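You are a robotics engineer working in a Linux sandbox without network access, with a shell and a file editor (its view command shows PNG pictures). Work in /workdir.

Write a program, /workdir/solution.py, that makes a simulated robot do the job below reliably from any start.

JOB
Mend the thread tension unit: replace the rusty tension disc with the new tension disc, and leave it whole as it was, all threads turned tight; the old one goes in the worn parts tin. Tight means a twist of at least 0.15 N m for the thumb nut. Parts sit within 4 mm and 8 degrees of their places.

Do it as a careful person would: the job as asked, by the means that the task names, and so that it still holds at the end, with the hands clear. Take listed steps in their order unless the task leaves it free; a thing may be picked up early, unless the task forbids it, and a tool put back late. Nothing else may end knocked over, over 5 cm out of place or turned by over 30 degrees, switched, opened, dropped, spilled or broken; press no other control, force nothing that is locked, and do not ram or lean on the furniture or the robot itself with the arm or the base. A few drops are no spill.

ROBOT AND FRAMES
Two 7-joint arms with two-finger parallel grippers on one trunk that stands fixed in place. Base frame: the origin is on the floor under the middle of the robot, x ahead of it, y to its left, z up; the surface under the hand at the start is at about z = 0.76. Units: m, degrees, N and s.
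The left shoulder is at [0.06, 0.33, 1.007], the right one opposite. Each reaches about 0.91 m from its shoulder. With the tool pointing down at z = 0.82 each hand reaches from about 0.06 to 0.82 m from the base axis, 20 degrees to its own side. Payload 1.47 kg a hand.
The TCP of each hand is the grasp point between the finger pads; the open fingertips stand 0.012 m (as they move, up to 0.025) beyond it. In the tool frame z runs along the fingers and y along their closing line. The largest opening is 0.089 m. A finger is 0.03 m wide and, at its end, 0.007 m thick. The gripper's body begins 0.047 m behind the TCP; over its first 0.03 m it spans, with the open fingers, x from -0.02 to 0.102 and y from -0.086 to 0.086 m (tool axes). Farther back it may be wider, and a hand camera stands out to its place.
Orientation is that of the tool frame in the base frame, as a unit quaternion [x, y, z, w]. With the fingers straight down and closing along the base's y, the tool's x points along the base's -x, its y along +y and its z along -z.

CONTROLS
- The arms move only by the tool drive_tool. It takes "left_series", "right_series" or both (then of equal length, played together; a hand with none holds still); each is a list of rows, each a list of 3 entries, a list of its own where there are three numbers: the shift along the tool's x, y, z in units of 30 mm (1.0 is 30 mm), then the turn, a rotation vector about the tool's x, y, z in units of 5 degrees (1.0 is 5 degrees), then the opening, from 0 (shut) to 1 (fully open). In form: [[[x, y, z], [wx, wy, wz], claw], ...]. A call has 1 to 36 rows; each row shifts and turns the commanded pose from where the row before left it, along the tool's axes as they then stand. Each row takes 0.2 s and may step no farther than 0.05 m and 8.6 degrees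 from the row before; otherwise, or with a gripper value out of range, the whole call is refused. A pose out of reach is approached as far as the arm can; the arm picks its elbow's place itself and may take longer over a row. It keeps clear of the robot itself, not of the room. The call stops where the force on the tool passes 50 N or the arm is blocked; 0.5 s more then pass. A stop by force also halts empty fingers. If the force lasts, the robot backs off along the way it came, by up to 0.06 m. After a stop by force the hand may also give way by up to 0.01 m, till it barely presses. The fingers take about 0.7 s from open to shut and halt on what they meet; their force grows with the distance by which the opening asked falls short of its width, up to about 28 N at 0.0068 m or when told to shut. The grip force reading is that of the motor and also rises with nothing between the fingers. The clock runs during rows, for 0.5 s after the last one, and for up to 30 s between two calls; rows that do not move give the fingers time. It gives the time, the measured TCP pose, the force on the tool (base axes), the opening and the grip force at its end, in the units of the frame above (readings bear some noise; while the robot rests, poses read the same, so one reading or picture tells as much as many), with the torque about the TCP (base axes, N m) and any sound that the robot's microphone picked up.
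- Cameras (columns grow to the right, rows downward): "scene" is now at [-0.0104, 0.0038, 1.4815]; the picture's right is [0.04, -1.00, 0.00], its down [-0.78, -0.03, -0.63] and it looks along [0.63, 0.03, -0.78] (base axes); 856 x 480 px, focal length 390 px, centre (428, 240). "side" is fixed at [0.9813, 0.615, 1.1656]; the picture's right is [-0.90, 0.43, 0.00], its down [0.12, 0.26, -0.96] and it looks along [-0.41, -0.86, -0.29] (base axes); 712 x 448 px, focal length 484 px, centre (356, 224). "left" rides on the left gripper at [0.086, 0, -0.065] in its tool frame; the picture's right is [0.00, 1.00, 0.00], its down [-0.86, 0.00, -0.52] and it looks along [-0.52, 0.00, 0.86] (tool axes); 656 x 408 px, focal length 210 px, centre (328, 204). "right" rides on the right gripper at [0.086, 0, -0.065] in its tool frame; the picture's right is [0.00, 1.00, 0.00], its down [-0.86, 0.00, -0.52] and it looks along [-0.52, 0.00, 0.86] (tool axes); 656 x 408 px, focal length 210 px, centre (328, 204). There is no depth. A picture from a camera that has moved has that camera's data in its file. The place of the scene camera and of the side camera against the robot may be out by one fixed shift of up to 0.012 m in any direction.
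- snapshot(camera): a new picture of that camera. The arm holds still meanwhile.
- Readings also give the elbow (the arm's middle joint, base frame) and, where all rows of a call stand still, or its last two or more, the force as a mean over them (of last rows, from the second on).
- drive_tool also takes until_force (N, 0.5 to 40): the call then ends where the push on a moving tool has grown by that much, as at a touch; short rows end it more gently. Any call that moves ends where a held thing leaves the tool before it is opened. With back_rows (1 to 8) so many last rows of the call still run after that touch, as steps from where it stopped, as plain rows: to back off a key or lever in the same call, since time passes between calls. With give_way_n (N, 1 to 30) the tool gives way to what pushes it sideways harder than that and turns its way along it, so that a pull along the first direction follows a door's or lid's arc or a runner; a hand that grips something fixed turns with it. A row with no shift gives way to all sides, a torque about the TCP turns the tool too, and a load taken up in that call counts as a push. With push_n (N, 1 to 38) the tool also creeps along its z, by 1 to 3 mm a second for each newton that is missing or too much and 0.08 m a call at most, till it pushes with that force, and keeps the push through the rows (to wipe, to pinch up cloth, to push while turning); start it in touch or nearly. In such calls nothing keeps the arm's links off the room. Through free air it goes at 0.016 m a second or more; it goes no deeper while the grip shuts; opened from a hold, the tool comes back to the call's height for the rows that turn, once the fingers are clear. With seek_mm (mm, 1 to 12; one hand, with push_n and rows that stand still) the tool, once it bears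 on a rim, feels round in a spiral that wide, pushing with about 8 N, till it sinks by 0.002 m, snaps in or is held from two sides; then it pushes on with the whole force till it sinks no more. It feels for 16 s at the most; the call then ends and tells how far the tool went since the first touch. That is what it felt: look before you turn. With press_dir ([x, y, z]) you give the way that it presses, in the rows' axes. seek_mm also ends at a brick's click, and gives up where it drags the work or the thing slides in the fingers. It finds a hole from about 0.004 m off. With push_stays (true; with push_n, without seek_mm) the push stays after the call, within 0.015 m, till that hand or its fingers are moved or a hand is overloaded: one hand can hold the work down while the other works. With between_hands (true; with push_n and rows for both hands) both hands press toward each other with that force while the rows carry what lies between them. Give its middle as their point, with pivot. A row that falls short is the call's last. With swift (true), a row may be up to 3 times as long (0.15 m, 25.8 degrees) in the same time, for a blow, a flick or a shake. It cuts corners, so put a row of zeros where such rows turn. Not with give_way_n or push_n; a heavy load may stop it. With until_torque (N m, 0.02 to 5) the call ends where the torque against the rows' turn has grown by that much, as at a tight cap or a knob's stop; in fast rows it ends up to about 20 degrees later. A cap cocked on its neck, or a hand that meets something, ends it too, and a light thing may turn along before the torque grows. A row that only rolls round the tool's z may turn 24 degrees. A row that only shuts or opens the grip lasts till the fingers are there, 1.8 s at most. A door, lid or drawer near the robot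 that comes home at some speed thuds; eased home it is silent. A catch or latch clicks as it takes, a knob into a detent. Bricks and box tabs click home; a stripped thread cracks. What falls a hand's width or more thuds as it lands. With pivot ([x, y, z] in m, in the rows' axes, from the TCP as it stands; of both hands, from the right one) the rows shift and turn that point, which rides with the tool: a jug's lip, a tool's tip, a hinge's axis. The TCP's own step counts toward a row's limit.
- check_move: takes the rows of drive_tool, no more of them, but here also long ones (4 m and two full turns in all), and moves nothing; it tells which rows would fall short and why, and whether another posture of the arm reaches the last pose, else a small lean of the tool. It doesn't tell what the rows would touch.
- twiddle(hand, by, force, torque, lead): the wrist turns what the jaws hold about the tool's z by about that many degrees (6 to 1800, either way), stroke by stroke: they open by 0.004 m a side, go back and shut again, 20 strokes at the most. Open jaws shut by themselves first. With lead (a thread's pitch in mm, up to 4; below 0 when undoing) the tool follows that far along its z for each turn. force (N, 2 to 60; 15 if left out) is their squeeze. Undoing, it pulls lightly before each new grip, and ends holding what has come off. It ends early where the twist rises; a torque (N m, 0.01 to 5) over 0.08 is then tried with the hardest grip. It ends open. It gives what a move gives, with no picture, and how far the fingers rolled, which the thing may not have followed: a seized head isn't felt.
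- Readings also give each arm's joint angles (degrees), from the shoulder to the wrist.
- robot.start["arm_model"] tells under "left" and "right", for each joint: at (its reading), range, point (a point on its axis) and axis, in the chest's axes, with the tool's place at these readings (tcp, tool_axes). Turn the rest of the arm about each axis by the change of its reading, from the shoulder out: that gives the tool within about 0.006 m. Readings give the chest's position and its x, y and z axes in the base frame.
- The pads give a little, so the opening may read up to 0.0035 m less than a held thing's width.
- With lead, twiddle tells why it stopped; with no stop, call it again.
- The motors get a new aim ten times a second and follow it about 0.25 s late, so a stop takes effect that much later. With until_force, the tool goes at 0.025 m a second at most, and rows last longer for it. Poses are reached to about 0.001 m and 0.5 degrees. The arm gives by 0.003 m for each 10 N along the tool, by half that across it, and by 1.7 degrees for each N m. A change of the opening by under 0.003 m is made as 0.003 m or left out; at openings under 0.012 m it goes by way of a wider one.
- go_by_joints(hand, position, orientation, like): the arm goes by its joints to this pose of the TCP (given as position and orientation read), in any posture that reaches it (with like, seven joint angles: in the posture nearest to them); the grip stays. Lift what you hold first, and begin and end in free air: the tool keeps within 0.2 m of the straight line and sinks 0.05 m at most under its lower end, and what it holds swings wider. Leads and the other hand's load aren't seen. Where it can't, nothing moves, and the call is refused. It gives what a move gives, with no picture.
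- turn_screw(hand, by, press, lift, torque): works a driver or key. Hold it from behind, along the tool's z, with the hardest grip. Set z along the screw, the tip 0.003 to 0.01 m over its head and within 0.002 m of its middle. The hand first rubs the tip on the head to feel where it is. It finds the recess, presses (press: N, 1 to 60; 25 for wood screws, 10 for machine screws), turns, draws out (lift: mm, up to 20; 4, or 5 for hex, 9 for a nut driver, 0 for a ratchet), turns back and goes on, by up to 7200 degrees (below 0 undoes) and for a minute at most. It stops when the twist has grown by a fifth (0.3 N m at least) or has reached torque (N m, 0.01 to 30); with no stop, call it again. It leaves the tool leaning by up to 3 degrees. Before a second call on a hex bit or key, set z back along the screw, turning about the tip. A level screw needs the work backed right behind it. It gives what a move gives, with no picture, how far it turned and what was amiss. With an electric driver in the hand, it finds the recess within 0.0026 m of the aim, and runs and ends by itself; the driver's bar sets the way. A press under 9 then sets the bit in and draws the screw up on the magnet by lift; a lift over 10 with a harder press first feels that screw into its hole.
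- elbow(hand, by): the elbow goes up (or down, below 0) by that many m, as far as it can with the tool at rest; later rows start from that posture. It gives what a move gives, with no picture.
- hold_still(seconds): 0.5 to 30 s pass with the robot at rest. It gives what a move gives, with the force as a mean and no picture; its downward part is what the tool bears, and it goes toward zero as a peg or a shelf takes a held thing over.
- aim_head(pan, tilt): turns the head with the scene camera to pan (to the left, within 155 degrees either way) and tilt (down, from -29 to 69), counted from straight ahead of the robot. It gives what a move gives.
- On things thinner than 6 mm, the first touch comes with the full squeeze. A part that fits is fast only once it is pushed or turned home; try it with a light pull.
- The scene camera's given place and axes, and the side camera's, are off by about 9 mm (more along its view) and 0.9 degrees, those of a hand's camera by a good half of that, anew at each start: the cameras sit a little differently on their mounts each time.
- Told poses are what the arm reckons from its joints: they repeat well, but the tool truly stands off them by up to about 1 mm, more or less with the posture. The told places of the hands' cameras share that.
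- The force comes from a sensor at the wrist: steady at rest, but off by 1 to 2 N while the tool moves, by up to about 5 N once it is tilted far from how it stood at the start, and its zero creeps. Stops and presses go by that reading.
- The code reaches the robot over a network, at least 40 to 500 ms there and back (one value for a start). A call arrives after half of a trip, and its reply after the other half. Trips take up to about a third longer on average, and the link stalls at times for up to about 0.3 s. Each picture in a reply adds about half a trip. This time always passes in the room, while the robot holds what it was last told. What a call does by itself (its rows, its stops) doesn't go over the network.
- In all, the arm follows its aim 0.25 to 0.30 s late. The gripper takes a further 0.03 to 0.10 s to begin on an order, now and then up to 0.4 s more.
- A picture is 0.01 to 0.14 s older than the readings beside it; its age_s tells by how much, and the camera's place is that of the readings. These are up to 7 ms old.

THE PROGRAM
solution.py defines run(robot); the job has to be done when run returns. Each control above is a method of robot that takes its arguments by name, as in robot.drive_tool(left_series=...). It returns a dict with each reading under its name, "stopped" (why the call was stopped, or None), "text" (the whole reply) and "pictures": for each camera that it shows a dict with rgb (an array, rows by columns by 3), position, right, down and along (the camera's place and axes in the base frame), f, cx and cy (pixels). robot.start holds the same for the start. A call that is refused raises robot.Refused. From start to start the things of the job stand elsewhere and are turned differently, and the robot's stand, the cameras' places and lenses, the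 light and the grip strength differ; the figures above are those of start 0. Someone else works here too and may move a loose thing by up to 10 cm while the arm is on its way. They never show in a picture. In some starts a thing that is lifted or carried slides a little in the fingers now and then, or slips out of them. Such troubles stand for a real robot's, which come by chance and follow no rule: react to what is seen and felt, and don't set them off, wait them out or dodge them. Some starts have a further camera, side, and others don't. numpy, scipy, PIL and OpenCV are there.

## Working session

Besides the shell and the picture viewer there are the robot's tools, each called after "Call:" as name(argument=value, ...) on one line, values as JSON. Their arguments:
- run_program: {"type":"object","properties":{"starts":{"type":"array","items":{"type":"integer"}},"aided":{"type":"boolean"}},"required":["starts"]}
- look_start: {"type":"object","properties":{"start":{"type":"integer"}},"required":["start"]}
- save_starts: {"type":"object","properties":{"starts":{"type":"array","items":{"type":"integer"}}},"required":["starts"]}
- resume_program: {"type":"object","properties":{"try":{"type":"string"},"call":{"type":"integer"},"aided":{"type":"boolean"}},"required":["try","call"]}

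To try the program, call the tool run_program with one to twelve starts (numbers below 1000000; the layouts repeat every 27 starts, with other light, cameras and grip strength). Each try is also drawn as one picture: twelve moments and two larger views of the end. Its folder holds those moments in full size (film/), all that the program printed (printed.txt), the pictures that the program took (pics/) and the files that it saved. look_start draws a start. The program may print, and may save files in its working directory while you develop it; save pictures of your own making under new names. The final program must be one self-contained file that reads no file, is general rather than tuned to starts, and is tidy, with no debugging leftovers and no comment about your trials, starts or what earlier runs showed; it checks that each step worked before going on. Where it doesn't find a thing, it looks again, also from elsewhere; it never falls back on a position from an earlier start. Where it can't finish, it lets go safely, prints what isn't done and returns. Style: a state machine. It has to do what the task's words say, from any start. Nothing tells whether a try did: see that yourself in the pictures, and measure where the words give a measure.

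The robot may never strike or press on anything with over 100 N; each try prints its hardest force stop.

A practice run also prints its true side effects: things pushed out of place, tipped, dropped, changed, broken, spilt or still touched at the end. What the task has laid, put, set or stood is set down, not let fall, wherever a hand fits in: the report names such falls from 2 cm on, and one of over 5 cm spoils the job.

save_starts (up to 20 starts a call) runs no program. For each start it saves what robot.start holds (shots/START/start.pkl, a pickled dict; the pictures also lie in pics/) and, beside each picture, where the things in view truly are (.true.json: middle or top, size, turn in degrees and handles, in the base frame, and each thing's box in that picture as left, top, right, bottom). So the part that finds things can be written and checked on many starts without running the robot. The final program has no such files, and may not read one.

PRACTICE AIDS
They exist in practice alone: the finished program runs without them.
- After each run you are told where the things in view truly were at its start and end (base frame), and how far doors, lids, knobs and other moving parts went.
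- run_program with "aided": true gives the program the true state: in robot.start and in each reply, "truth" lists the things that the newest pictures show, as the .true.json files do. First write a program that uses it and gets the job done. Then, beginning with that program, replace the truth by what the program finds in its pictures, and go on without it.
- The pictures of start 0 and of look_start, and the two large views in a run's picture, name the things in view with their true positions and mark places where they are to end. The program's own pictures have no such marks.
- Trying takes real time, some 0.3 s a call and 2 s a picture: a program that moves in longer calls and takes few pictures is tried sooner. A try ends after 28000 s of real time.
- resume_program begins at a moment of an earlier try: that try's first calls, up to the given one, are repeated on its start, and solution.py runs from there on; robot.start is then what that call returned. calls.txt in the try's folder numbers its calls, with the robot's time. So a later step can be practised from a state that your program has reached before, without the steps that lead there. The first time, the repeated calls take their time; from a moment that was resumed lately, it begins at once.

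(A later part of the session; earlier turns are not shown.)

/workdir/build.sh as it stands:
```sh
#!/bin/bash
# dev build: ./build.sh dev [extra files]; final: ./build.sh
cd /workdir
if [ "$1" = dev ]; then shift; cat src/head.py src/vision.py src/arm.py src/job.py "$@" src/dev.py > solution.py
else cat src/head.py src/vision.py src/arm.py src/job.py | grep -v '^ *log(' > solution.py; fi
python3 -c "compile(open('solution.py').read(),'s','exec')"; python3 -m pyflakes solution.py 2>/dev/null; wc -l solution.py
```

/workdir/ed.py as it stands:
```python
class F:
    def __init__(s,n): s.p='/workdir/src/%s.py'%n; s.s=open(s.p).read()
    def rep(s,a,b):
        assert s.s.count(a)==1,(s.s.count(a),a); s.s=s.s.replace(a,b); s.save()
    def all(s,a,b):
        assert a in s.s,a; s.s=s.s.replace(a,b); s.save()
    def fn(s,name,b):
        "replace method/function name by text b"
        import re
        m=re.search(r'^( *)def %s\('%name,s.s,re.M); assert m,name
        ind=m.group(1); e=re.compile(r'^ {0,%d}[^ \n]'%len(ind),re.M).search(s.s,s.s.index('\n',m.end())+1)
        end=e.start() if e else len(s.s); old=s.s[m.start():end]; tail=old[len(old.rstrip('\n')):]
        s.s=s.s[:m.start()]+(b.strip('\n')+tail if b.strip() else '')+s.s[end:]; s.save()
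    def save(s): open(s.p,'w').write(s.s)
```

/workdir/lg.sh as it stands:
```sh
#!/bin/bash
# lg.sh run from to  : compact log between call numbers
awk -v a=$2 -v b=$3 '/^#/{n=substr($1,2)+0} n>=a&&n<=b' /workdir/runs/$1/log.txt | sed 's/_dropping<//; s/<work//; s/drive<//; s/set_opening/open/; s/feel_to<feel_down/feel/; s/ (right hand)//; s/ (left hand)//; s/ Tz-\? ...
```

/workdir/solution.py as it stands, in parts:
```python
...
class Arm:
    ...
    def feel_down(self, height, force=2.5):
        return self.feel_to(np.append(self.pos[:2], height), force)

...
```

```bash
cd /workdir; grep -n "calibration\|   held\|   pick" runs/035_start125/log.txt | cut -c1-170; n=$(grep -m1 "grasp" runs/035_start125/log.txt | sed 's/#\([0-9]*\).*/\1/'); ./lg.sh 035_start125 $((n-1)) $((n+26)) 175; grep -h "   held" runs/035_start12[68]/log.txt | cut -c1-60
```

```text
18:   calibration [ 0.6542 -0.1477  0.76    1.5313] [-0.0025 -0.0008  0.0207  0.0128  0.003   0.0119] 0.8224215804071259
110:   pick new disc [0.518  0.0659 0.7641] 0.8370534061726268 0.9019311238608537
120:   held new disc [-0.0015] 0.772202838130244
131:   held new disc [-0.002] 0.23336390044980204
149:   pick new disc [ 0.6997 -0.3254  0.7641] 0.8554983661542672 0.8486903315846142
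157:   held new disc [-0.0008] 0.7888136700467129
167:   pick pressure disc [ 0.5875 -0.3029  0.7641] 0.645054746713536 0.936888025046928
175:   held pressure disc [-0.0027] 0.7234180559521917
185:   pick spring [ 0.5667 -0.2311  0.7706] 0.8374963289049558 0.0
193:   held spring [-0.0008] 0.5448762575647862
200:   pick thumb nut [ 0.6544 -0.2657  0.7676] 0.852926224752867 0.7402372684371695
208:   held thumb nut [-0.0012] 0.813280310084753
#102 snap 18 right look<pick 
   pick new disc [0.518  0.0659 0.7641] 0.8370534061726268 0.9019311238608537
#103 182s move<go<grasp r [518.1, 66.3, 821.7] ln0.2,0.0 yw0 j-126 F[0.4, 0.3, 0.0] w53.2/0  
#104 184s feel_to<descend<grasp r [518.0, 65.8, 786.4] ln0.1,0.0 yw0 j-125 F[0.4, 0.2, -0.3] w53.2/0  
#105 186s open<grasp r [518.0, 65.9, 786.2] ln0.1,0.0 yw0 j-125 F[0.5, 0.3, -0.3] w39.2/28  
#106 188s lift<rise<lift_clear<grasp r [517.8, 65.8, 873.1] ln0.1,-0.0 yw-0 j-128 F[0.5, -0.1, -0.7] w39.2/28  new[519, 65, 851] y-138
#107 191s move<go<travel<hover_over_stud r [653.4, -146.6, 875.7] ln0.2,0.0 yw0 j-153 F[0.4, 0.2, -0.8] w39.2/28  new[654, -147, 853] y-137
#108 193s move<go<travel<hover_over_stud r [653.2, -146.8, 875.7] ln-0.1,0.0 yw-41 j-115 F[0.3, 0.2, -0.6] w39.2/28  new[654, -148, 853] y-179
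#109 194s move<go<travel<hover_over_stud r [653.1, -146.9, 875.6] ln-0.1,0.0 yw-41 j-115 F[0.4, 0.2, -0.6] w39.2/28  new[653, -148, 853] y-179
#110 snap 19 right look<hover_over_stud<fit 
   box tension block [ 0.6541 -0.1473  0.7601  1.542 ] 0.8482129306922037
   held new disc [-0.0015] 0.772202838130244
#111 196s move<go<fit r [652.7, -146.5, 864.2] ln-0.1,0.0 yw-41 j-115 F[0.4, 0.1, -0.6] w39.2/27  new[653, -148, 847] y-178
#112 198s feel<thread_on<fit r [653.7, -146.8, 835.2] ln-0.1,0.0 yw-41 j-114 F[0.1, -0.3, 0.2] w39.2/27 STOP 10: force new[654, -148, 818] y-178
#113 199s feel<thread_on<fit r [653.3, -147.1, 835.2] ln-0.1,0.0 yw-41 j-114 F[1.5, -0.4, -0.1] w39.2/27 STOP 2: force new[653, -149, 818] y-178
#114 205s thread_on<fit r [652.4, -147.9, 835.2] ln0.4,0.5 yw-41 j-115 F[0.2, -1.0, 0.9] w39.2/28 the right tool went since the first touch: [-0.0011, -0.0011, 0.0] STOP 3: it
#115 207s feel<thread_on<fit r [653.1, -147.6, 811.9] ln0.4,0.5 yw-41 j-114 F[0.6, 0.0, 0.0] w39.2/27 STOP 7: force new[653, -149, 795] y-178 t1
#116 208s rest<recover r [653.1, -147.6, 811.9] ln0.4,0.5 yw-41 j-114 F[0.5, 0.0, -0.1] w39.2/27  
#117 212s lift<rise<recover r [653.4, -147.5, 873.3] ln0.5,0.6 yw-41 j-115 F[0.3, 0.2, -0.8] w39.2/27  new[654, -149, 857] y-178 t1
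#118 212s move<go<travel<hover_over_stud r [654.9, -146.6, 874.8] ln-0.0,-0.1 yw-46 j-110 F[0.4, 0.2, -0.8] w39.2/27  new[655, -148, 858] y177
#119 snap 20 right look<hover_over_stud<fit 
   box tension block [ 0.6537 -0.148   0.7601  1.5375] 0.8902562880240914
   held new disc [-0.002] 0.23336390044980204
#120 214s move<go<fit r [653.3, -146.2, 866.2] ln0.0,0.0 yw-46 j-110 F[0.3, 0.1, -0.8] w39.2/27  new[653, -148, 849] y177
#121 216s feel<thread_on<fit r [653.4, -146.2, 848.1] ln-0.0,-0.1 yw-46 j-110 F[0.0, 0.0, 0.0] w39.2/27 STOP 7: force new[653, -148, 831] y177
#122 218s feel<thread_on<fit r [653.3, -146.0, 848.1] ln-0.0,-0.1 yw-46 j-110 F[0.5, -0.1, -0.1] w39.2/27 STOP 2: force new[653, -147, 831] y177
#123 223s thread_on<fit r [654.1, -148.4, 835.0] ln-0.0,-0.1 yw-46 j-110 F[-0.1, -0.1, 0.2] w39.2/27 the right tool went since the first touch: [0.0006, -0.0026, -0.013] STOP 
#124 224s feel<thread_on<fit r [654.1, -148.4, 835.0] ln-0.0,-0.1 yw-46 j-110 F[0.3, -0.1, -0.1] w39.2/27 STOP 2: force 
#125 229s thread_on<fit r [652.3, -149.2, 834.1] ln0.4,0.3 yw-46 j-110 F[0.3, 0.3, -0.9] w39.2/28 the right tool went since the first touch: [-0.0018, -0.0008, -0.001] STOP 3:
#126 231s feel<thread_on<fit r [652.7, -148.9, 811.8] ln0.6,0.2 yw-46 j-109 F[0.3, 0.1, 0.2] w39.2/27 STOP 6: force new[653, -150, 795] y177 t1
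#127 232s rest<recover r [652.7, -148.9, 811.8] ln0.6,0.2 yw-46 j-109 F[0.1, -0.1, -0.1] w39.2/27  
#128 236s lift<rise<recover r [652.6, -148.6, 873.0] ln0.6,0.2 yw-46 j-110 F[0.2, 0.1, -0.9] w39.2/27  new[653, -150, 856] y177 t1
#129 237s move<go<travel<hover r [698.8, -324.9, 872.8] ln0.1,-0.3 yw-50 j-124 F[0.5, -0.2, -0.5] w39.2/27  new[699, -326, 856] y173
   held new disc [-0.0028] 0.5090138774691435
   held pressure disc [-0.0012] 0.5313144100423672
   held spring [-0.0007] 0.472483074013412
   held thumb nut [-0.] 0.45094293575442645
   held new disc [-0.] 0.8128966198203237
   held pressure disc [0.0003] 0.7389324718199632
   held spring [0.] 0.5425099149792851
   held thumb nut [-0.0007] 0.6820331043242678
```

```bash
cd /workdir; python3 - <<'E'
from ed import F
j=F('job')
j.rep("arm.feel_down(seated - 0.007, 2) > 0.002","arm.feel_down(seated - 0.01, 2) > 0.002")
E
./build.sh; awk 'length>120{print FILENAME": "FNR": "length}' solution.py; cp solution.py solution_v4.py; rm -rf src_v4; cp -r src src_v4; sed -n '/def measure(self)/,/def choose/p' solution.py
```

```text
1515 solution.py
    def measure(self):
        """Calibrates the hand camera on the unit, feels the unit's height and maps the table."""
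        arm, (overview, rough) = self.arm, self.overview
        back = unit((arm.shoulder - self.stud) * [1, 1, 0])
        arm.opening = 0.05
        arm.raise_elbow()
        self.go(self.above(self.stud + 0.06 * back, 0.22), arm.yaw_for(self.stud, EASY_WRIST), 0)
        views = [self.look()]
        seen, score = max((find_box(views[0].remount(mount), BLOCK, self.stud, 0.14) for mount in TRIAL_MOUNTS),
                          key=lambda each: each[1])
        if score < 0.35:
            raise Setback('the tension unit is not where it was seen')
        for wrist in (EASY_WRIST, -25, 60, 145):
            self.go(self.above(seen, 0.13), arm.yaw_for(seen, wrist), 0)
            views.append(self.look())
        trials = [calibrate(views, *rough_calibration(views, seen[:3], mount)) for mount in TRIAL_MOUNTS]
        self.boxes[BLOCK], mount, agreement = max(trials, key=lambda each: each[2])
        if agreement < 0.6:
            raise Setback('the views of the tension unit do not agree')
        self.nut_top = self.feel_top()
        rise = self.nut_top - NUT.seat - NUT.height - self.level
        if abs(rise) > 0.02:
            raise Setback('the tension unit is not as tall as it looks')
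        self.level = self.boxes[BLOCK][2] = self.level + rise
        self.mount = mount + [*told_axes(views[0].picture) @ UP * rise, 0, 0, 0]
        shift = self.stud - rough[:3]
        overview.eye = overview.eye + shift
        self.map = TableMap(overview, self.stud)
        self.places = {part: centre + shift for part, centre in self.places.items()}
        if TIN in self.boxes:
            self.boxes[TIN][:3] += shift
        return State.CHOOSE

    def choose(self):
```

Call:
run_program(starts=[136,137,138,139,140,141,142,143,144,145,146,147])

```text
start 136: the program ran to its end; ended at 439 s after 192 calls; force stops 0; side effects: none; picture: runs/036_start136/film.png
truly, at the start (base frame, m): tension block middle [0.644, -0.074, 0.796], turned -134.0 degrees; new tension disc middle [0.538, -0.223, 0.764], turned -114.0 degrees; brass pressure disc middle [0.644, -0.074, 0.803], turned -134.0 degrees; tension spring middle [0.644, -0.074, 0.812], turned -134.0 degrees; thumb nut middle [0.644, -0.074, 0.83], turned -134.0 degrees; rusty tension disc middle [0.644, -0.074, 0.795], turned -134.0 degrees; worn parts tin top [0.506, 0.06, 0.764], turned -77.0 degrees; worn parts tin middle [0.506, 0.06, 0.771], turned -77.0 degrees; felt offcut middle [0.638, 0.09, 0.765], turned -20.0 degrees; scrap tray middle [0.65, 0.09, 0.775], turned -90.0 degrees
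truly, at the end (base frame, m): tension block middle [0.644, -0.074, 0.796], turned -135.0 degrees; new tension disc middle [0.645, -0.074, 0.795], turned -135.0 degrees; brass pressure disc middle [0.644, -0.073, 0.803], turned -136.0 degrees; tension spring middle [0.644, -0.073, 0.812], turned -136.0 degrees; thumb nut middle [0.644, -0.074, 0.83], turned -85.0 degrees; rusty tension disc middle [0.508, 0.061, 0.768], turned -93.0 degrees; worn parts tin top [0.506, 0.06, 0.764], turned -77.0 degrees; worn parts tin middle [0.506, 0.06, 0.771], turned -77.0 degrees; speed slider middle [0.845, -0.1, 0.983], slid to 0.0 (shut 0.0, open 0.04); felt offcut middle [0.662, 0.056, 0.765], turned 50.0 degrees; stitch length dial middle [0.844, -0.249, 0.978], turned to -20.0 degrees (shut -60.0, open 60.0); felt offcut middle [0.638, 0.09, 0.765], turned -20.0 degrees; scrap tray middle [0.65, 0.09, 0.775], turned -90.0 degrees; reverse button middle [0.85, 0.017, 0.978], slid to -0.0 (shut 0.0, open 0.003); start stop button middle [0.85, 0.017, 0.942], slid to -0.0 (shut 0.0, open 0.003); stitch pattern dial middle [0.844, -0.249, 0.895], turned to -60.0 degrees (shut -60.0, open 60.0)
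truly, parts that move: stitch length dial turns from -60 (shut) to 60 (open) degrees: -20 at the start, -20 to -20 on the way, -20 at the end; bobbin winder shaft turns from 0 (shut) to 360 (open) degrees: 0 at the start, 0 to 0 on the way, 0 at the end; stitch pattern dial turns from -60 (shut) to 60 (open) degrees: -60 at the start, -60 to -60 on the way, -60 at the end; bobbin winder lever slides from 0 (shut) to 20 (open) mm: -0 at the start, -0 to -0 on the way, -0 at the end; handwheel turns from 0 (shut) to 360 (open) degrees: -0 at the start, -0 to -0 on the way, -0 at the end; speed slider slides from 0 (shut) to 40 (open) mm: 0 at the start, 0 to 0 on the way, 0 at the end; power switch slides from 0 (shut) to 22 (open) mm: 0 at the start, 0 to 0 on the way, 0 at the end; reverse button slides from 0 (shut) to 3 (open) mm: -0 at the start, -0 to -0 on the way, -0 at the end
The tension unit is mended.

start 137: the program ran to its end; ended at 393 s after 189 calls; force stops 0; side effects: none; picture: runs/036_start137/film.png
truly, at the start (base frame, m): tension block middle [0.713, -0.123, 0.796], turned -127.0 degrees; new tension disc middle [0.601, -0.213, 0.764], turned 129.0 degrees; brass pressure disc middle [0.713, -0.123, 0.803], turned -127.0 degrees; tension spring middle [0.713, -0.123, 0.812], turned -127.0 degrees; thumb nut middle [0.713, -0.123, 0.83], turned -127.0 degrees; rusty tension disc middle [0.713, -0.123, 0.795], turned -127.0 degrees; worn parts tin top [0.583, -0.013, 0.764], turned 67.0 degrees; worn parts tin middle [0.583, -0.013, 0.771], turned 67.0 degrees; felt offcut middle [0.688, 0.14, 0.765], turned -20.0 degrees; scrap tray middle [0.7, 0.14, 0.775], turned -90.0 degrees; felt offcut middle [0.715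, 0.174, 0.765], turned -90.0 degrees; felt offcut middle [0.712, 0.106, 0.765], turned 50.0 degrees
truly, at the end (base frame, m): tension block middle [0.713, -0.123, 0.796], turned -127.0 degrees; new tension disc middle [0.713, -0.123, 0.795], turned 123.0 degrees; brass pressure disc middle [0.712, -0.123, 0.803], turned -124.0 degrees; tension spring middle [0.712, -0.122, 0.812], turned -124.0 degrees; thumb nut middle [0.713, -0.123, 0.83], turned -101.0 degrees; rusty tension disc middle [0.583, -0.014, 0.768], turned -123.0 degrees; worn parts tin top [0.583, -0.013, 0.764], turned 67.0 degrees; worn parts tin middle [0.583, -0.013, 0.771], turned 67.0 degrees; stitch length dial middle [0.894, -0.199, 0.978], turned to -20.0 degrees (shut -60.0, open 60.0); speed slider middle [0.895, -0.05, 0.983], slid to 0.0 (shut 0.0, open 0.04); stitch pattern dial middle [0.894, -0.199, 0.895], turned to -60.0 degrees (shut -60.0, open 60.0); power switch middle [0.855, -0.189, 0.796], slid to 0.0 (shut 0.0, open 0.022); bobbin winder lever middle [0.937, -0.158, 1.043], slid to -0.0 (shut 0.0, open 0.02); bobbin winder shaft middle [0.945, -0.21, 1.039], turned to 0.0 degrees (shut 0.0, open 360.0); reverse button middle [0.9, 0.067, 0.978], slid to -0.0 (shut 0.0, open 0.003); presser foot lever middle [0.92, 0.012, 0.909], turned to -0.0 degrees (shut 0.0, open 55.0)
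truly, parts that move: stitch length dial turns from -60 (shut) to 60 (open) degrees: -20 at the start, -20 to -20 on the way, -20 at the end; stitch pattern dial turns from -60 (shut) to 60 (open) degrees: -60 at the start, -60 to -60 on the way, -60 at the end; bobbin winder shaft turns from 0 (shut) to 360 (open) degrees: 0 at the start, 0 to 0 on the way, 0 at the end; handwheel turns from 0 (shut) to 360 (open) degrees: -0 at the start, -0 to -0 on the way, -0 at the end; bobbin winder lever slides from 0 (shut) to 20 (open) mm: -0 at the start, -0 to -0 on the way, -0 at the end; power switch slides from 0 (shut) to 22 (open) mm: 0 at the start, 0 to 0 on the way, 0 at the end; speed slider slides from 0 (shut) to 40 (open) mm: 0 at the start, 0 to 0 on the way, 0 at the end; presser foot lever turns from 0 (shut) to 55 (open) degrees: -0 at the start, -0 to -0 on the way, -0 at the end
The tension unit is mended.

start 138: the program ran to its end; ended at 400 s after 204 calls; force stops 0; side effects: none; picture: runs/036_start138/film.png
truly, at the start (base frame, m): tension block middle [0.627, 0.043, 0.796], turned -92.0 degrees; new tension disc middle [0.715, -0.219, 0.764], turned 14.0 degrees; brass pressure disc middle [0.627, 0.043, 0.803], turned -92.0 degrees; tension spring middle [0.627, 0.043, 0.812], turned -92.0 degrees; thumb nut middle [0.627, 0.043, 0.83], turned -92.0 degrees; rusty tension disc middle [0.627, 0.043, 0.795], turned -92.0 degrees; worn parts tin top [0.792, -0.068, 0.764], turned 39.0 degrees; scrap tray middle [0.75, 0.09, 0.775], turned -90.0 degrees; felt offcut middle [0.765, 0.124, 0.765], turned -90.0 degrees
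truly, at the end (base frame, m): tension block middle [0.627, 0.043, 0.796], turned -92.0 degrees; new tension disc middle [0.627, 0.043, 0.795], turned 17.0 degrees; brass pressure disc middle [0.627, 0.043, 0.803], turned -91.0 degrees; tension spring middle [0.627, 0.043, 0.812], turned -96.0 degrees; thumb nut middle [0.627, 0.043, 0.83], turned -36.0 degrees; rusty tension disc middle [0.798, -0.073, 0.768], turned 81.0 degrees; worn parts tin top [0.792, -0.068, 0.764], turned 39.0 degrees; scrap tray middle [0.75, 0.09, 0.775], turned -90.0 degrees; felt offcut middle [0.762, 0.056, 0.765], turned 50.0 degrees; worn parts tin middle [0.792, -0.068, 0.771], turned 39.0 degrees; felt offcut middle [0.765, 0.124, 0.765], turned -90.0 degrees; bobbin cover middle [0.923, 0.01, 0.829], slid to 0.0 (shut 0.0, open 0.034)
truly, parts that move: stitch length dial turns from -60 (shut) to 60 (open) degrees: -20 at the start, -20 to -20 on the way, -20 at the end; stitch pattern dial turns from -60 (shut) to 60 (open) degrees: -60 at the start, -60 to -60 on the way, -60 at the end; reverse button slides from 0 (shut) to 3 (open) mm: -0 at the start, -0 to -0 on the way, -0 at the end; start stop button slides from 0 (shut) to 3 (open) mm: -0 at the start, -0 to -0 on the way, -0 at the end; bobbin cover slides from 0 (shut) to 34 (open) mm: 0 at the start, 0 to 0 on the way, 0 at the end; presser foot lever turns from 0 (shut) to 55 (open) degrees: -0 at the start, -0 to -0 on the way, -0 at the end; accessory drawer slides from 0 (shut) to 65 (open) mm: 0 at the start, 0 to 0 on the way, 0 at the end; power switch slides from 0 (shut) to 22 (open) mm: 0 at the start, 0 to 0 on the way, 0 at the end
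The tension unit is mended.

start 139: the program ran to its end; ended at 394 s after 196 calls; force stops 0; side effects: none; picture: runs/036_start139/film.png
truly, at the start (base frame, m): tension block middle [0.71, 0.08, 0.796], turned -96.0 degrees; new tension disc middle [0.593, 0.071, 0.764], turned -24.0 degrees; brass pressure disc middle [0.71, 0.08, 0.803], turned -96.0 degrees; tension spring middle [0.71, 0.08, 0.812], turned -96.0 degrees; thumb nut middle [0.71, 0.08, 0.83], turned -96.0 degrees; rusty tension disc middle [0.71, 0.08, 0.795], turned -96.0 degrees; worn parts tin top [0.552, 0.184, 0.764], turned -96.0 degrees; worn parts tin middle [0.552, 0.184, 0.771], turned -96.0 degrees; felt offcut middle [0.688, 0.24, 0.765], turned -20.0 degrees; scrap tray middle [0.7, 0.24, 0.775], turned -90.0 degrees; felt offcut middle [0.715, 0.274, 0.765], turned -90.0 degrees; felt offcut middle [0.712, 0.206, 0.765], turned 50.0 degrees
truly, at the end (base frame, m): tension block middle [0.71, 0.08, 0.796], turned -97.0 degrees; new tension disc middle [0.71, 0.08, 0.795], turned -2.0 degrees; brass pressure disc middle [0.71, 0.08, 0.803], turned -98.0 degrees; tension spring middle [0.71, 0.079, 0.812], turned -105.0 degrees; thumb nut middle [0.71, 0.08, 0.83], turned 158.0 degrees; rusty tension disc middle [0.553, 0.183, 0.768], turned -126.0 degrees; worn parts tin top [0.552, 0.184, 0.764], turned -96.0 degrees; worn parts tin middle [0.552, 0.184, 0.771], turned -96.0 degrees; felt offcut middle [0.712, 0.206, 0.765], turned 50.0 degrees; felt offcut middle [0.688, 0.24, 0.765], turned -20.0 degrees; scrap tray middle [0.7, 0.24, 0.775], turned -90.0 degrees; reverse button middle [0.9, 0.167, 0.978], slid to -0.0 (shut 0.0,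 open 0.003); speed slider middle [0.895, 0.05, 0.983], slid to 0.0 (shut 0.0, open 0.04); felt offcut middle [0.715, 0.274, 0.765], turned -90.0 degrees; start stop button middle [0.9, 0.167, 0.942], slid to -0.0 (shut 0.0, open 0.003); bobbin cover middle [0.873, 0.16, 0.829], slid to 0.0 (shut 0.0, open 0.034)
truly, parts that move: reverse button slides from 0 (shut) to 3 (open) mm: -0 at the start, -0 to -0 on the way, -0 at the end; start stop button slides from 0 (shut) to 3 (open) mm: -0 at the start, -0 to -0 on the way, -0 at the end; bobbin cover slides from 0 (shut) to 34 (open) mm: 0 at the start, 0 to 0 on the way, 0 at the end; speed slider slides from 0 (shut) to 40 (open) mm: 0 at the start, 0 to 0 on the way, 0 at the end; accessory drawer slides from 0 (shut) to 65 (open) mm: 0 at the start, 0 to 0 on the way, 0 at the end; presser foot lever turns from 0 (shut) to 55 (open) degrees: -0 at the start, -0 to -0 on the way, -0 at the end; power switch slides from 0 (shut) to 22 (open) mm: 0 at the start, 0 to 0 on the way, 0 at the end; stitch pattern dial turns from -60 (shut) to 60 (open) degrees: -60 at the start, -60 to -60 on the way, -60 at the end
The tension unit is mended.

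start 140: the program ran to its end; ended at 387 s after 197 calls; force stops 0; side effects: none; picture: runs/036_start140/film.png
truly, at the start (base frame, m): tension block middle [0.659, -0.157, 0.796], turned -93.0 degrees; new tension disc middle [0.506, -0.048, 0.764], turned -29.0 degrees; brass pressure disc middle [0.659, -0.157, 0.803], turned -93.0 degrees; tension spring middle [0.659, -0.157, 0.812], turned -93.0 degrees; thumb nut middle [0.659, -0.157, 0.83], turned -93.0 degrees; rusty tension disc middle [0.659, -0.157, 0.795], turned -93.0 degrees; worn parts tin top [0.514, 0.085, 0.764], turned -73.0 degrees; worn parts tin middle [0.514, 0.085, 0.771], turned -73.0 degrees; felt offcut middle [0.638, 0.09, 0.765], turned -20.0 degrees; scrap tray middle [0.65, 0.09, 0.775], turned -90.0 degrees; felt offcut middle [0.665, 0.124, 0.765], turned -90.0 degrees; stitch length dial middle [0.844, -0.249, 0.978], turned to -20.0 degrees (shut -60.0, open 60.0); felt offcut middle [0.662, 0.056, 0.765], turned 50.0 degrees
truly, at the end (base frame, m): tension block middle [0.656, -0.157, 0.796], turned -92.0 degrees; new tension disc middle [0.656, -0.156, 0.795], turned -76.0 degrees; brass pressure disc middle [0.656, -0.156, 0.803], turned -90.0 degrees; tension spring middle [0.656, -0.156, 0.812], turned -91.0 degrees; thumb nut middle [0.656, -0.157, 0.83], turned -48.0 degrees; rusty tension disc middle [0.515, 0.086, 0.768], turned -46.0 degrees; worn parts tin top [0.514, 0.085, 0.764], turned -73.0 degrees; stitch length dial middle [0.844, -0.249, 0.978], turned to -20.0 degrees (shut -60.0, open 60.0); speed slider middle [0.845, -0.1, 0.983], slid to 0.0 (shut 0.0, open 0.04); stitch pattern dial middle [0.844, -0.249, 0.895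], turned to -60.0 degrees (shut -60.0, open 60.0); power switch middle [0.805, -0.239, 0.796], slid to 0.0 (shut 0.0, open 0.022); bobbin winder lever middle [0.887, -0.208, 1.043], slid to -0.0 (shut 0.0, open 0.02); felt offcut middle [0.662, 0.056, 0.765], turned 50.0 degrees; worn parts tin middle [0.514, 0.085, 0.771], turned -73.0 degrees; reverse button middle [0.85, 0.017, 0.978], slid to -0.0 (shut 0.0, open 0.003); presser foot lever middle [0.87, -0.038, 0.909], turned to -0.0 degrees (shut 0.0, open 55.0)
truly, parts that move: stitch length dial turns from -60 (shut) to 60 (open) degrees: -20 at the start, -20 to -20 on the way, -20 at the end; bobbin winder shaft turns from 0 (shut) to 360 (open) degrees: 0 at the start, 0 to 0 on the way, 0 at the end; stitch pattern dial turns from -60 (shut) to 60 (open) degrees: -60 at the start, -60 to -60 on the way, -60 at the end; bobbin winder lever slides from 0 (shut) to 20 (open) mm: -0 at the start, -0 to -0 on the way, -0 at the end; handwheel turns from 0 (shut) to 360 (open) degrees: -0 at the start, -0 to -0 on the way, -0 at the end; speed slider slides from 0 (shut) to 40 (open) mm: 0 at the start, 0 to 0 on the way, 0 at the end; power switch slides from 0 (shut) to 22 (open) mm: 0 at the start, 0 to 0 on the way, 0 at the end; presser foot lever turns from 0 (shut) to 55 (open) degrees: -0 at the start, -0 to -0 on the way, -0 at the end
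The tension unit is mended.

start 141: the program ran to its end; ended at 412 s after 192 calls; force stops 0; side effects: none; picture: runs/036_start141/film.png
truly, at the start (base frame, m): tension block middle [0.703, -0.281, 0.796], turned -43.0 degrees; new tension disc middle [0.723, -0.102, 0.764], turned -34.0 degrees; brass pressure disc middle [0.703, -0.281, 0.803], turned -43.0 degrees; tension spring middle [0.703, -0.281, 0.812], turned -43.0 degrees; thumb nut middle [0.703, -0.281, 0.83], turned -43.0 degrees; rusty tension disc middle [0.703, -0.281, 0.795], turned -43.0 degrees; worn parts tin top [0.567, 0.031, 0.764], turned -61.0 degrees; worn parts tin middle [0.567, 0.031, 0.771], turned -61.0 degrees; felt offcut middle [0.688, 0.09, 0.765], turned -20.0 degrees; scrap tray middle [0.7, 0.09, 0.775], turned -90.0 degrees; felt offcut middle [0.712, 0.056, 0.765], turned 50.0 degrees; felt offcut middle [0.715, 0.124, 0.765], turned -90.0 degrees
truly, at the end (base frame, m): tension block middle [0.702, -0.281, 0.796], turned -43.0 degrees; new tension disc middle [0.703, -0.281, 0.795], turned -81.0 degrees; brass pressure disc middle [0.703, -0.281, 0.803], turned -44.0 degrees; tension spring middle [0.702, -0.28, 0.812], turned -43.0 degrees; thumb nut middle [0.702, -0.281, 0.83], turned 15.0 degrees; rusty tension disc middle [0.568, 0.031, 0.768], turned 25.0 degrees; worn parts tin top [0.567, 0.031, 0.764], turned -61.0 degrees; stitch length dial middle [0.894, -0.249, 0.978], turned to -20.0 degrees (shut -60.0, open 60.0); stitch pattern dial middle [0.894, -0.249, 0.895], turned to -60.0 degrees (shut -60.0, open 60.0); bobbin winder lever middle [0.937, -0.208, 1.043], slid to -0.0 (shut 0.0, open 0.02); felt patch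 middle [0.82, -0.415, 0.761], turned -85.0 degrees; handwheel middle [0.955, -0.32, 0.975], turned to -0.0 degrees (shut 0.0, open 360.0); worn parts tin middle [0.567, 0.031, 0.771], turned -61.0 degrees; lint roller middle [0.869, -0.504, 0.785], turned 1.0 degrees; sewing machine middle [0.95, -0.12, 0.927], turned -90.0 degrees; accessory drawer middle [0.892, -0.11, 0.788], slid to 0.0 (shut 0.0, open 0.065)
truly, parts that move: stitch length dial turns from -60 (shut) to 60 (open) degrees: -20 at the start, -20 to -20 on the way, -20 at the end; stitch pattern dial turns from -60 (shut) to 60 (open) degrees: -60 at the start, -60 to -60 on the way, -60 at the end; bobbin winder lever slides from 0 (shut) to 20 (open) mm: -0 at the start, -0 to -0 on the way, -0 at the end; handwheel turns from 0 (shut) to 360 (open) degrees: -0 at the start, -0 to -0 on the way, -0 at the end; power switch slides from 0 (shut) to 22 (open) mm: 0 at the start, 0 to 0 on the way, 0 at the end; accessory drawer slides from 0 (shut) to 65 (open) mm: 0 at the start, 0 to 0 on the way, 0 at the end; lint roller drum turns from 0 (shut) to 360 (open) degrees: 0 at the start, 0 to 0 on the way, 0 at the end; bobbin cover slides from 0 (shut) to 34 (open) mm: 0 at the start, 0 to 0 on the way, 0 at the end
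The tension unit is mended.

start 142: the program ran to its end; ended at 525 s after 246 calls; force stops 0; side effects: none; picture: runs/036_start142/film.png
truly, at the start (base frame, m): tension block middle [0.542, -0.044, 0.796], turned -103.0 degrees; new tension disc middle [0.491, -0.158, 0.764], turned -112.0 degrees; brass pressure disc middle [0.542, -0.044, 0.803], turned -103.0 degrees; tension spring middle [0.542, -0.044, 0.812], turned -103.0 degrees; thumb nut middle [0.542, -0.044, 0.83], turned -103.0 degrees; rusty tension disc middle [0.542, -0.044, 0.795], turned -103.0 degrees; worn parts tin top [0.472, 0.122, 0.764], turned -102.0 degrees; worn parts tin middle [0.472, 0.122, 0.771], turned -102.0 degrees; felt offcut middle [0.588, 0.14, 0.765], turned -20.0 degrees; scrap tray middle [0.6, 0.14, 0.775], turned -90.0 degrees; felt offcut middle [0.612, 0.106, 0.765], turned 50.0 degrees; felt offcut middle [0.615, 0.174, 0.765], turned -90.0 degrees; reverse button middle [0.8, 0.067, 0.978], slid to -0.0 (shut 0.0, open 0.003); stitch length dial middle [0.794, -0.199, 0.978], turned to -20.0 degrees (shut -60.0, open 60.0); start stop button middle [0.8, 0.067, 0.942], slid to -0.0 (shut 0.0, open 0.003); stitch pattern dial middle [0.794, -0.199, 0.895], turned to -60.0 degrees (shut -60.0, open 60.0)
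truly, at the end (base frame, m): tension block middle [0.54, -0.044, 0.796], turned -103.0 degrees; new tension disc middle [0.541, -0.044, 0.795], turned -129.0 degrees; brass pressure disc middle [0.54, -0.044, 0.803], turned 143.0 degrees; tension spring middle [0.54, -0.043, 0.812], turned -99.0 degrees; thumb nut middle [0.54, -0.044, 0.83], turned -66.0 degrees; rusty tension disc middle [0.474, 0.121, 0.768], turned -96.0 degrees; worn parts tin top [0.472, 0.122, 0.764], turned -102.0 degrees; worn parts tin middle [0.472, 0.122, 0.771], turned -102.0 degrees; speed slider middle [0.795, -0.05, 0.983], slid to 0.0 (shut 0.0, open 0.04); felt offcut middle [0.612, 0.106, 0.765], turned 50.0 degrees; stitch length dial middle [0.794, -0.199, 0.978], turned to -20.0 degrees (shut -60.0, open 60.0); felt offcut middle [0.588, 0.14, 0.765], turned -20.0 degrees; scrap tray middle [0.6, 0.14, 0.775], turned -90.0 degrees; stitch pattern dial middle [0.794, -0.199, 0.895], turned to -60.0 degrees (shut -60.0, open 60.0); power switch middle [0.755, -0.189, 0.796], slid to 0.0 (shut 0.0, open 0.022); reverse button middle [0.8, 0.067, 0.978], slid to -0.0 (shut 0.0, open 0.003)
truly, parts that move: reverse button slides from 0 (shut) to 3 (open) mm: -0 at the start, -0 to -0 on the way, -0 at the end; stitch length dial turns from -60 (shut) to 60 (open) degrees: -20 at the start, -20 to -20 on the way, -20 at the end; start stop button slides from 0 (shut) to 3 (open) mm: -0 at the start, -0 to -0 on the way, -0 at the end; stitch pattern dial turns from -60 (shut) to 60 (open) degrees: -60 at the start, -60 to -60 on the way, -60 at the end; power switch slides from 0 (shut) to 22 (open) mm: 0 at the start, 0 to 0 on the way, 0 at the end; speed slider slides from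 0 (shut) to 40 (open) mm: 0 at the start, 0 to 0 on the way, 0 at the end; bobbin winder lever slides from 0 (shut) to 20 (open) mm: -0 at the start, -0 to -0 on the way, -0 at the end; bobbin winder shaft turns from 0 (shut) to 360 (open) degrees: 0 at the start, 0 to 0 on the way, 0 at the end
FIT: the pressure disc is not in the fingers
The tension unit is mended.

start 143: the program ran to its end; ended at 398 s after 202 calls; force stops 0; side effects: none; picture: runs/036_start143/film.png
truly, at the start (base frame, m): tension block middle [0.582, -0.112, 0.796], turned -100.0 degrees; new tension disc middle [0.692, 0.076, 0.764], turned -31.0 degrees; brass pressure disc middle [0.582, -0.112, 0.803], turned -100.0 degrees; tension spring middle [0.582, -0.112, 0.812], turned -100.0 degrees; thumb nut middle [0.582, -0.112, 0.83], turned -100.0 degrees; rusty tension disc middle [0.582, -0.112, 0.795], turned -100.0 degrees; worn parts tin top [0.579, 0.215, 0.764], turned -91.0 degrees; worn parts tin middle [0.579, 0.215, 0.771], turned -91.0 degrees
truly, at the end (base frame, m): tension block middle [0.583, -0.112, 0.796], turned -111.0 degrees; new tension disc middle [0.584, -0.112, 0.795], turned -62.0 degrees; brass pressure disc middle [0.583, -0.112, 0.803], turned -114.0 degrees; tension spring middle [0.582, -0.113, 0.812], turned -111.0 degrees; thumb nut middle [0.583, -0.112, 0.83], turned 163.0 degrees; rusty tension disc middle [0.582, 0.215, 0.768], turned -100.0 degrees; worn parts tin top [0.579, 0.215, 0.764], turned -91.0 degrees; worn parts tin middle [0.579, 0.215, 0.771], turned -91.0 degrees; felt offcut middle [0.712, 0.156, 0.765], turned 50.0 degrees; felt offcut middle [0.688, 0.19, 0.765], turned -20.0 degrees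; scrap tray middle [0.7, 0.19, 0.775], turned -90.0 degrees; speed slider middle [0.895, 0.0, 0.983], slid to 0.0 (shut 0.0, open 0.04); stitch length dial middle [0.894, -0.149, 0.978], turned to -20.0 degrees (shut -60.0, open 60.0); felt offcut middle [0.715, 0.224, 0.765], turned -90.0 degrees; stitch pattern dial middle [0.894, -0.149, 0.895], turned to -60.0 degrees (shut -60.0, open 60.0); power switch middle [0.855, -0.139, 0.796], slid to 0.0 (shut 0.0, open 0.022)
truly, parts that move: reverse button slides from 0 (shut) to 3 (open) mm: -0 at the start, -0 to -0 on the way, -0 at the end; start stop button slides from 0 (shut) to 3 (open) mm: -0 at the start, -0 to -0 on the way, -0 at the end; stitch length dial turns from -60 (shut) to 60 (open) degrees: -20 at the start, -20 to -20 on the way, -20 at the end; speed slider slides from 0 (shut) to 40 (open) mm: 0 at the start, 0 to 0 on the way, 0 at the end; stitch pattern dial turns from -60 (shut) to 60 (open) degrees: -60 at the start, -60 to -60 on the way, -60 at the end; bobbin winder lever slides from 0 (shut) to 20 (open) mm: -0 at the start, -0 to -0 on the way, -0 at the end; accessory drawer slides from 0 (shut) to 65 (open) mm: 0 at the start, 0 to 0 on the way, 0 at the end; power switch slides from 0 (shut) to 22 (open) mm: 0 at the start, 0 to 0 on the way, 0 at the end
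The tension unit is mended.

start 144: the program ran to its end; ended at 410 s after 197 calls; force stops 0; side effects: none; picture: runs/036_start144/film.png
truly, at the start (base frame, m): tension block middle [0.468, 0.09, 0.796], turned -135.0 degrees; new tension disc middle [0.589, 0.104, 0.764], turned -87.0 degrees; brass pressure disc middle [0.468, 0.09, 0.803], turned -135.0 degrees; tension spring middle [0.468, 0.09, 0.812], turned -135.0 degrees; thumb nut middle [0.468, 0.09, 0.83], turned -135.0 degrees; rusty tension disc middle [0.468, 0.09, 0.795], turned -135.0 degrees; worn parts tin top [0.467, 0.24, 0.764], turned -124.0 degrees; stitch length dial middle [0.794, -0.099, 0.978], turned to -20.0 degrees (shut -60.0, open 60.0); worn parts tin middle [0.467, 0.24, 0.771], turned -124.0 degrees; stitch pattern dial middle [0.794, -0.099, 0.895], turned to -60.0 degrees (shut -60.0, open 60.0); felt offcut middle [0.588, 0.24, 0.765], turned -20.0 degrees; felt offcut middle [0.615, 0.274, 0.765], turned -90.0 degrees; scrap tray middle [0.6, 0.24, 0.775], turned -90.0 degrees; speed slider middle [0.795, 0.05, 0.983], slid to 0.0 (shut 0.0, open 0.04); bobbin winder lever middle [0.837, -0.058, 1.043], slid to -0.0 (shut 0.0, open 0.02); bobbin winder shaft middle [0.845, -0.11, 1.039], turned to 0.0 degrees (shut 0.0, open 360.0)
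truly, at the end (base frame, m): tension block middle [0.467, 0.091, 0.796], turned -135.0 degrees; new tension disc middle [0.467, 0.091, 0.795], turned -105.0 degrees; brass pressure disc middle [0.467, 0.091, 0.803], turned -141.0 degrees; tension spring middle [0.466, 0.092, 0.812], turned -138.0 degrees; thumb nut middle [0.467, 0.091, 0.83], turned 114.0 degrees; rusty tension disc middle [0.467, 0.241, 0.768], turned -31.0 degrees; worn parts tin top [0.467, 0.24, 0.764], turned -124.0 degrees; worn parts tin middle [0.467, 0.24, 0.771], turned -124.0 degrees; felt offcut middle [0.588, 0.24, 0.765], turned -20.0 degrees; scrap tray middle [0.6, 0.24, 0.775], turned -90.0 degrees; felt offcut middle [0.612, 0.206, 0.765], turned 50.0 degrees; felt offcut middle [0.615, 0.274, 0.765], turned -90.0 degrees; reverse button middle [0.8, 0.167, 0.978], slid to -0.0 (shut 0.0, open 0.003); start stop button middle [0.8, 0.167, 0.942], slid to -0.0 (shut 0.0, open 0.003); speed slider middle [0.795, 0.05, 0.983], slid to 0.0 (shut 0.0, open 0.04); bobbin cover middle [0.773, 0.16, 0.829], slid to 0.0 (shut 0.0, open 0.034)
truly, parts that move: stitch length dial turns from -60 (shut) to 60 (open) degrees: -20 at the start, -20 to -20 on the way, -20 at the end; stitch pattern dial turns from -60 (shut) to 60 (open) degrees: -60 at the start, -60 to -60 on the way, -60 at the end; speed slider slides from 0 (shut) to 40 (open) mm: 0 at the start, 0 to 0 on the way, 0 at the end; bobbin winder lever slides from 0 (shut) to 20 (open) mm: -0 at the start, -0 to -0 on the way, -0 at the end; bobbin winder shaft turns from 0 (shut) to 360 (open) degrees: 0 at the start, 0 to 0 on the way, 0 at the end; power switch slides from 0 (shut) to 22 (open) mm: 0 at the start, 0 to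 0 on the way, 0 at the end; handwheel turns from 0 (shut) to 360 (open) degrees: -0 at the start, -0 to -0 on the way, -0 at the end; reverse button slides from 0 (shut) to 3 (open) mm: -0 at the start, -0 to -0 on the way, -0 at the end
The tension unit is mended.

start 145: the program ran to its end; ended at 396 s after 186 calls; force stops 0; side effects: none; picture: runs/036_start145/film.png
truly, at the start (base frame, m): tension block middle [0.6, -0.192, 0.796], turned -75.0 degrees; new tension disc middle [0.705, -0.141, 0.764], turned -129.0 degrees; brass pressure disc middle [0.6, -0.192, 0.803], turned -75.0 degrees; tension spring middle [0.6, -0.192, 0.812], turned -75.0 degrees; thumb nut middle [0.6, -0.192, 0.83], turned -75.0 degrees; rusty tension disc middle [0.6, -0.192, 0.795], turned -75.0 degrees; worn parts tin top [0.56, -0.012, 0.764], turned -111.0 degrees; worn parts tin middle [0.56, -0.012, 0.771], turned -111.0 degrees; felt offcut middle [0.688, 0.04, 0.765], turned -20.0 degrees; scrap tray middle [0.7, 0.04, 0.775], turned -90.0 degrees; felt offcut middle [0.715, 0.074, 0.765], turned -90.0 degrees; felt offcut middle [0.712, 0.006, 0.765], turned 50.0 degrees
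truly, at the end (base frame, m): tension block middle [0.598, -0.192, 0.796], turned -77.0 degrees; new tension disc middle [0.599, -0.192, 0.795], turned -156.0 degrees; brass pressure disc middle [0.599, -0.191, 0.803], turned -79.0 degrees; tension spring middle [0.599, -0.191, 0.812], turned -77.0 degrees; thumb nut middle [0.598, -0.192, 0.83], turned -72.0 degrees; rusty tension disc middle [0.562, -0.013, 0.768], turned -65.0 degrees; worn parts tin top [0.56, -0.012, 0.764], turned -111.0 degrees; worn parts tin middle [0.56, -0.012, 0.771], turned -111.0 degrees; felt offcut middle [0.712, 0.006, 0.765], turned 50.0 degrees; felt offcut middle [0.688, 0.04, 0.765], turned -20.0 degrees; scrap tray middle [0.7, 0.04, 0.775], turned -90.0 degrees; stitch length dial middle [0.894, -0.299, 0.978], turned to -20.0 degrees (shut -60.0, open 60.0); stitch pattern dial middle [0.894, -0.299, 0.895], turned to -60.0 degrees (shut -60.0, open 60.0); power switch middle [0.855, -0.289, 0.796], slid to 0.0 (shut 0.0, open 0.022); felt offcut middle [0.715, 0.074, 0.765], turned -90.0 degrees
truly, parts that move: stitch length dial turns from -60 (shut) to 60 (open) degrees: -20 at the start, -20 to -20 on the way, -20 at the end; stitch pattern dial turns from -60 (shut) to 60 (open) degrees: -60 at the start, -60 to -60 on the way, -60 at the end; bobbin winder lever slides from 0 (shut) to 20 (open) mm: -0 at the start, -0 to -0 on the way, -0 at the end; bobbin winder shaft turns from 0 (shut) to 360 (open) degrees: 0 at the start, 0 to 0 on the way, 0 at the end; power switch slides from 0 (shut) to 22 (open) mm: 0 at the start, 0 to 0 on the way, 0 at the end; handwheel turns from 0 (shut) to 360 (open) degrees: -0 at the start, -0 to -0 on the way, -0 at the end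; reverse button slides from 0 (shut) to 3 (open) mm: -0 at the start, -0 to -0 on the way, -0 at the end; accessory drawer slides from 0 (shut) to 65 (open) mm: 0 at the start, 0 to 0 on the way, 0 at the end
The tension unit is mended.

start 146: the program ran to its end; ended at 394 s after 192 calls; force stops 0; side effects: none; picture: runs/036_start146/film.png
truly, at the start (base frame, m): tension block middle [0.727, -0.141, 0.796], turned -96.0 degrees; new tension disc middle [0.742, -0.301, 0.764], turned -13.0 degrees; brass pressure disc middle [0.727, -0.141, 0.803], turned -96.0 degrees; tension spring middle [0.727, -0.141, 0.812], turned -96.0 degrees; thumb nut middle [0.727, -0.141, 0.83], turned -96.0 degrees; rusty tension disc middle [0.727, -0.141, 0.795], turned -96.0 degrees; worn parts tin top [0.612, 0.04, 0.764], turned -69.0 degrees; worn parts tin middle [0.612, 0.04, 0.771], turned -69.0 degrees
truly, at the end (base frame, m): tension block middle [0.728, -0.141, 0.796], turned -97.0 degrees; new tension disc middle [0.728, -0.141, 0.795], turned -30.0 degrees; brass pressure disc middle [0.728, -0.141, 0.803], turned -98.0 degrees; tension spring middle [0.728, -0.14, 0.812], turned -87.0 degrees; thumb nut middle [0.728, -0.141, 0.83], turned -29.0 degrees; rusty tension disc middle [0.612, 0.04, 0.768], turned -39.0 degrees; worn parts tin top [0.612, 0.04, 0.764], turned -69.0 degrees; worn parts tin middle [0.612, 0.04, 0.771], turned -69.0 degrees; speed slider middle [0.945, -0.15, 0.983], slid to 0.0 (shut 0.0, open 0.04); felt offcut middle [0.762, 0.006, 0.765], turned 50.0 degrees; felt offcut middle [0.738, 0.04, 0.765], turned -20.0 degrees; scrap tray middle [0.75, 0.04, 0.775], turned -90.0 degrees; stitch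 length dial middle [0.944, -0.299, 0.978], turned to -20.0 degrees (shut -60.0, open 60.0); reverse button middle [0.95, -0.033, 0.978], slid to -0.0 (shut 0.0, open 0.003); start stop button middle [0.95, -0.033, 0.942], slid to -0.0 (shut 0.0, open 0.003); stitch pattern dial middle [0.944, -0.299, 0.895], turned to -60.0 degrees (shut -60.0, open 60.0)
truly, parts that move: stitch length dial turns from -60 (shut) to 60 (open) degrees: -20 at the start, -20 to -20 on the way, -20 at the end; stitch pattern dial turns from -60 (shut) to 60 (open) degrees: -60 at the start, -60 to -60 on the way, -60 at the end; bobbin winder lever slides from 0 (shut) to 20 (open) mm: -0 at the start, -0 to -0 on the way, -0 at the end; speed slider slides from 0 (shut) to 40 (open) mm: 0 at the start, 0 to 0 on the way, 0 at the end; bobbin winder shaft turns from 0 (shut) to 360 (open) degrees: 0 at the start, 0 to 0 on the way, 0 at the end; reverse button slides from 0 (shut) to 3 (open) mm: -0 at the start, -0 to -0 on the way, -0 at the end; start stop button slides from 0 (shut) to 3 (open) mm: -0 at the start, -0 to -0 on the way, -0 at the end; bobbin cover slides from 0 (shut) to 34 (open) mm: 0 at the start, 0 to 0 on the way, 0 at the end
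The tension unit is mended.

start 147: the program ran to its end; ended at 456 s after 203 calls; force stops 0; side effects: none; picture: runs/036_start147/film.png
truly, at the start (base frame, m): tension block middle [0.609, 0.054, 0.796], turned -119.0 degrees; new tension disc middle [0.528, -0.076, 0.764], turned 121.0 degrees; brass pressure disc middle [0.609, 0.054, 0.803], turned -119.0 degrees; tension spring middle [0.609, 0.054, 0.812], turned -119.0 degrees; thumb nut middle [0.609, 0.054, 0.83], turned -119.0 degrees; rusty tension disc middle [0.609, 0.054, 0.795], turned -119.0 degrees; worn parts tin top [0.467, 0.13, 0.764], turned -75.0 degrees; worn parts tin middle [0.467, 0.13, 0.771], turned -75.0 degrees; stitch length dial middle [0.794, -0.099, 0.978], turned to -20.0 degrees (shut -60.0, open 60.0); stitch pattern dial middle [0.794, -0.099, 0.895], turned to -60.0 degrees (shut -60.0, open 60.0); power switch middle [0.755, -0.089, 0.796], slid to 0.0 (shut 0.0, open 0.022); felt patch middle [0.72, -0.265, 0.761], turned -85.0 degrees; speed slider middle [0.795, 0.05, 0.983], slid to 0.0 (shut 0.0, open 0.04); felt offcut middle [0.588, 0.24, 0.765], turned -20.0 degrees; handwheel middle [0.855, -0.169, 0.975], turned to -0.0 degrees (shut 0.0, open 360.0); scrap tray middle [0.6, 0.24, 0.775], turned -90.0 degrees
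truly, at the end (base frame, m): tension block middle [0.612, 0.054, 0.796], turned -121.0 degrees; new tension disc middle [0.612, 0.054, 0.795], turned 142.0 degrees; brass pressure disc middle [0.612, 0.053, 0.803], turned -107.0 degrees; tension spring middle [0.612, 0.053, 0.812], turned -139.0 degrees; thumb nut middle [0.612, 0.054, 0.83], turned 116.0 degrees; rusty tension disc middle [0.468, 0.129, 0.768], turned -120.0 degrees; worn parts tin top [0.467, 0.13, 0.764], turned -75.0 degrees; worn parts tin middle [0.467, 0.13, 0.771], turned -75.0 degrees; felt offcut middle [0.612, 0.206, 0.765], turned 50.0 degrees; felt offcut middle [0.588, 0.24, 0.765], turned -20.0 degrees; scrap tray middle [0.6, 0.24, 0.775], turned -90.0 degrees; felt offcut middle [0.615, 0.274, 0.765], turned -90.0 degrees; bobbin cover middle [0.773, 0.16, 0.829], slid to 0.0 (shut 0.0, open 0.034); stitch length dial middle [0.794, -0.099, 0.978], turned to -20.0 degrees (shut -60.0, open 60.0); accessory drawer middle [0.792, 0.04, 0.788], slid to 0.0 (shut 0.0, open 0.065); stitch pattern dial middle [0.794, -0.099, 0.895], turned to -60.0 degrees (shut -60.0, open 60.0)
truly, parts that move: stitch length dial turns from -60 (shut) to 60 (open) degrees: -20 at the start, -20 to -20 on the way, -20 at the end; stitch pattern dial turns from -60 (shut) to 60 (open) degrees: -60 at the start, -60 to -60 on the way, -60 at the end; power switch slides from 0 (shut) to 22 (open) mm: 0 at the start, 0 to 0 on the way, 0 at the end; speed slider slides from 0 (shut) to 40 (open) mm: 0 at the start, 0 to 0 on the way, 0 at the end; handwheel turns from 0 (shut) to 360 (open) degrees: -0 at the start, -0 to -0 on the way, -0 at the end; reverse button slides from 0 (shut) to 3 (open)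 mm: -0 at the start, -0 to -0 on the way, -0 at the end; start stop button slides from 0 (shut) to 3 (open) mm: -0 at the start, -0 to -0 on the way, -0 at the end; bobbin cover slides from 0 (shut) to 34 (open) mm: 0 at the start, 0 to 0 on the way, 0 at the end
The tension unit is mended.
```

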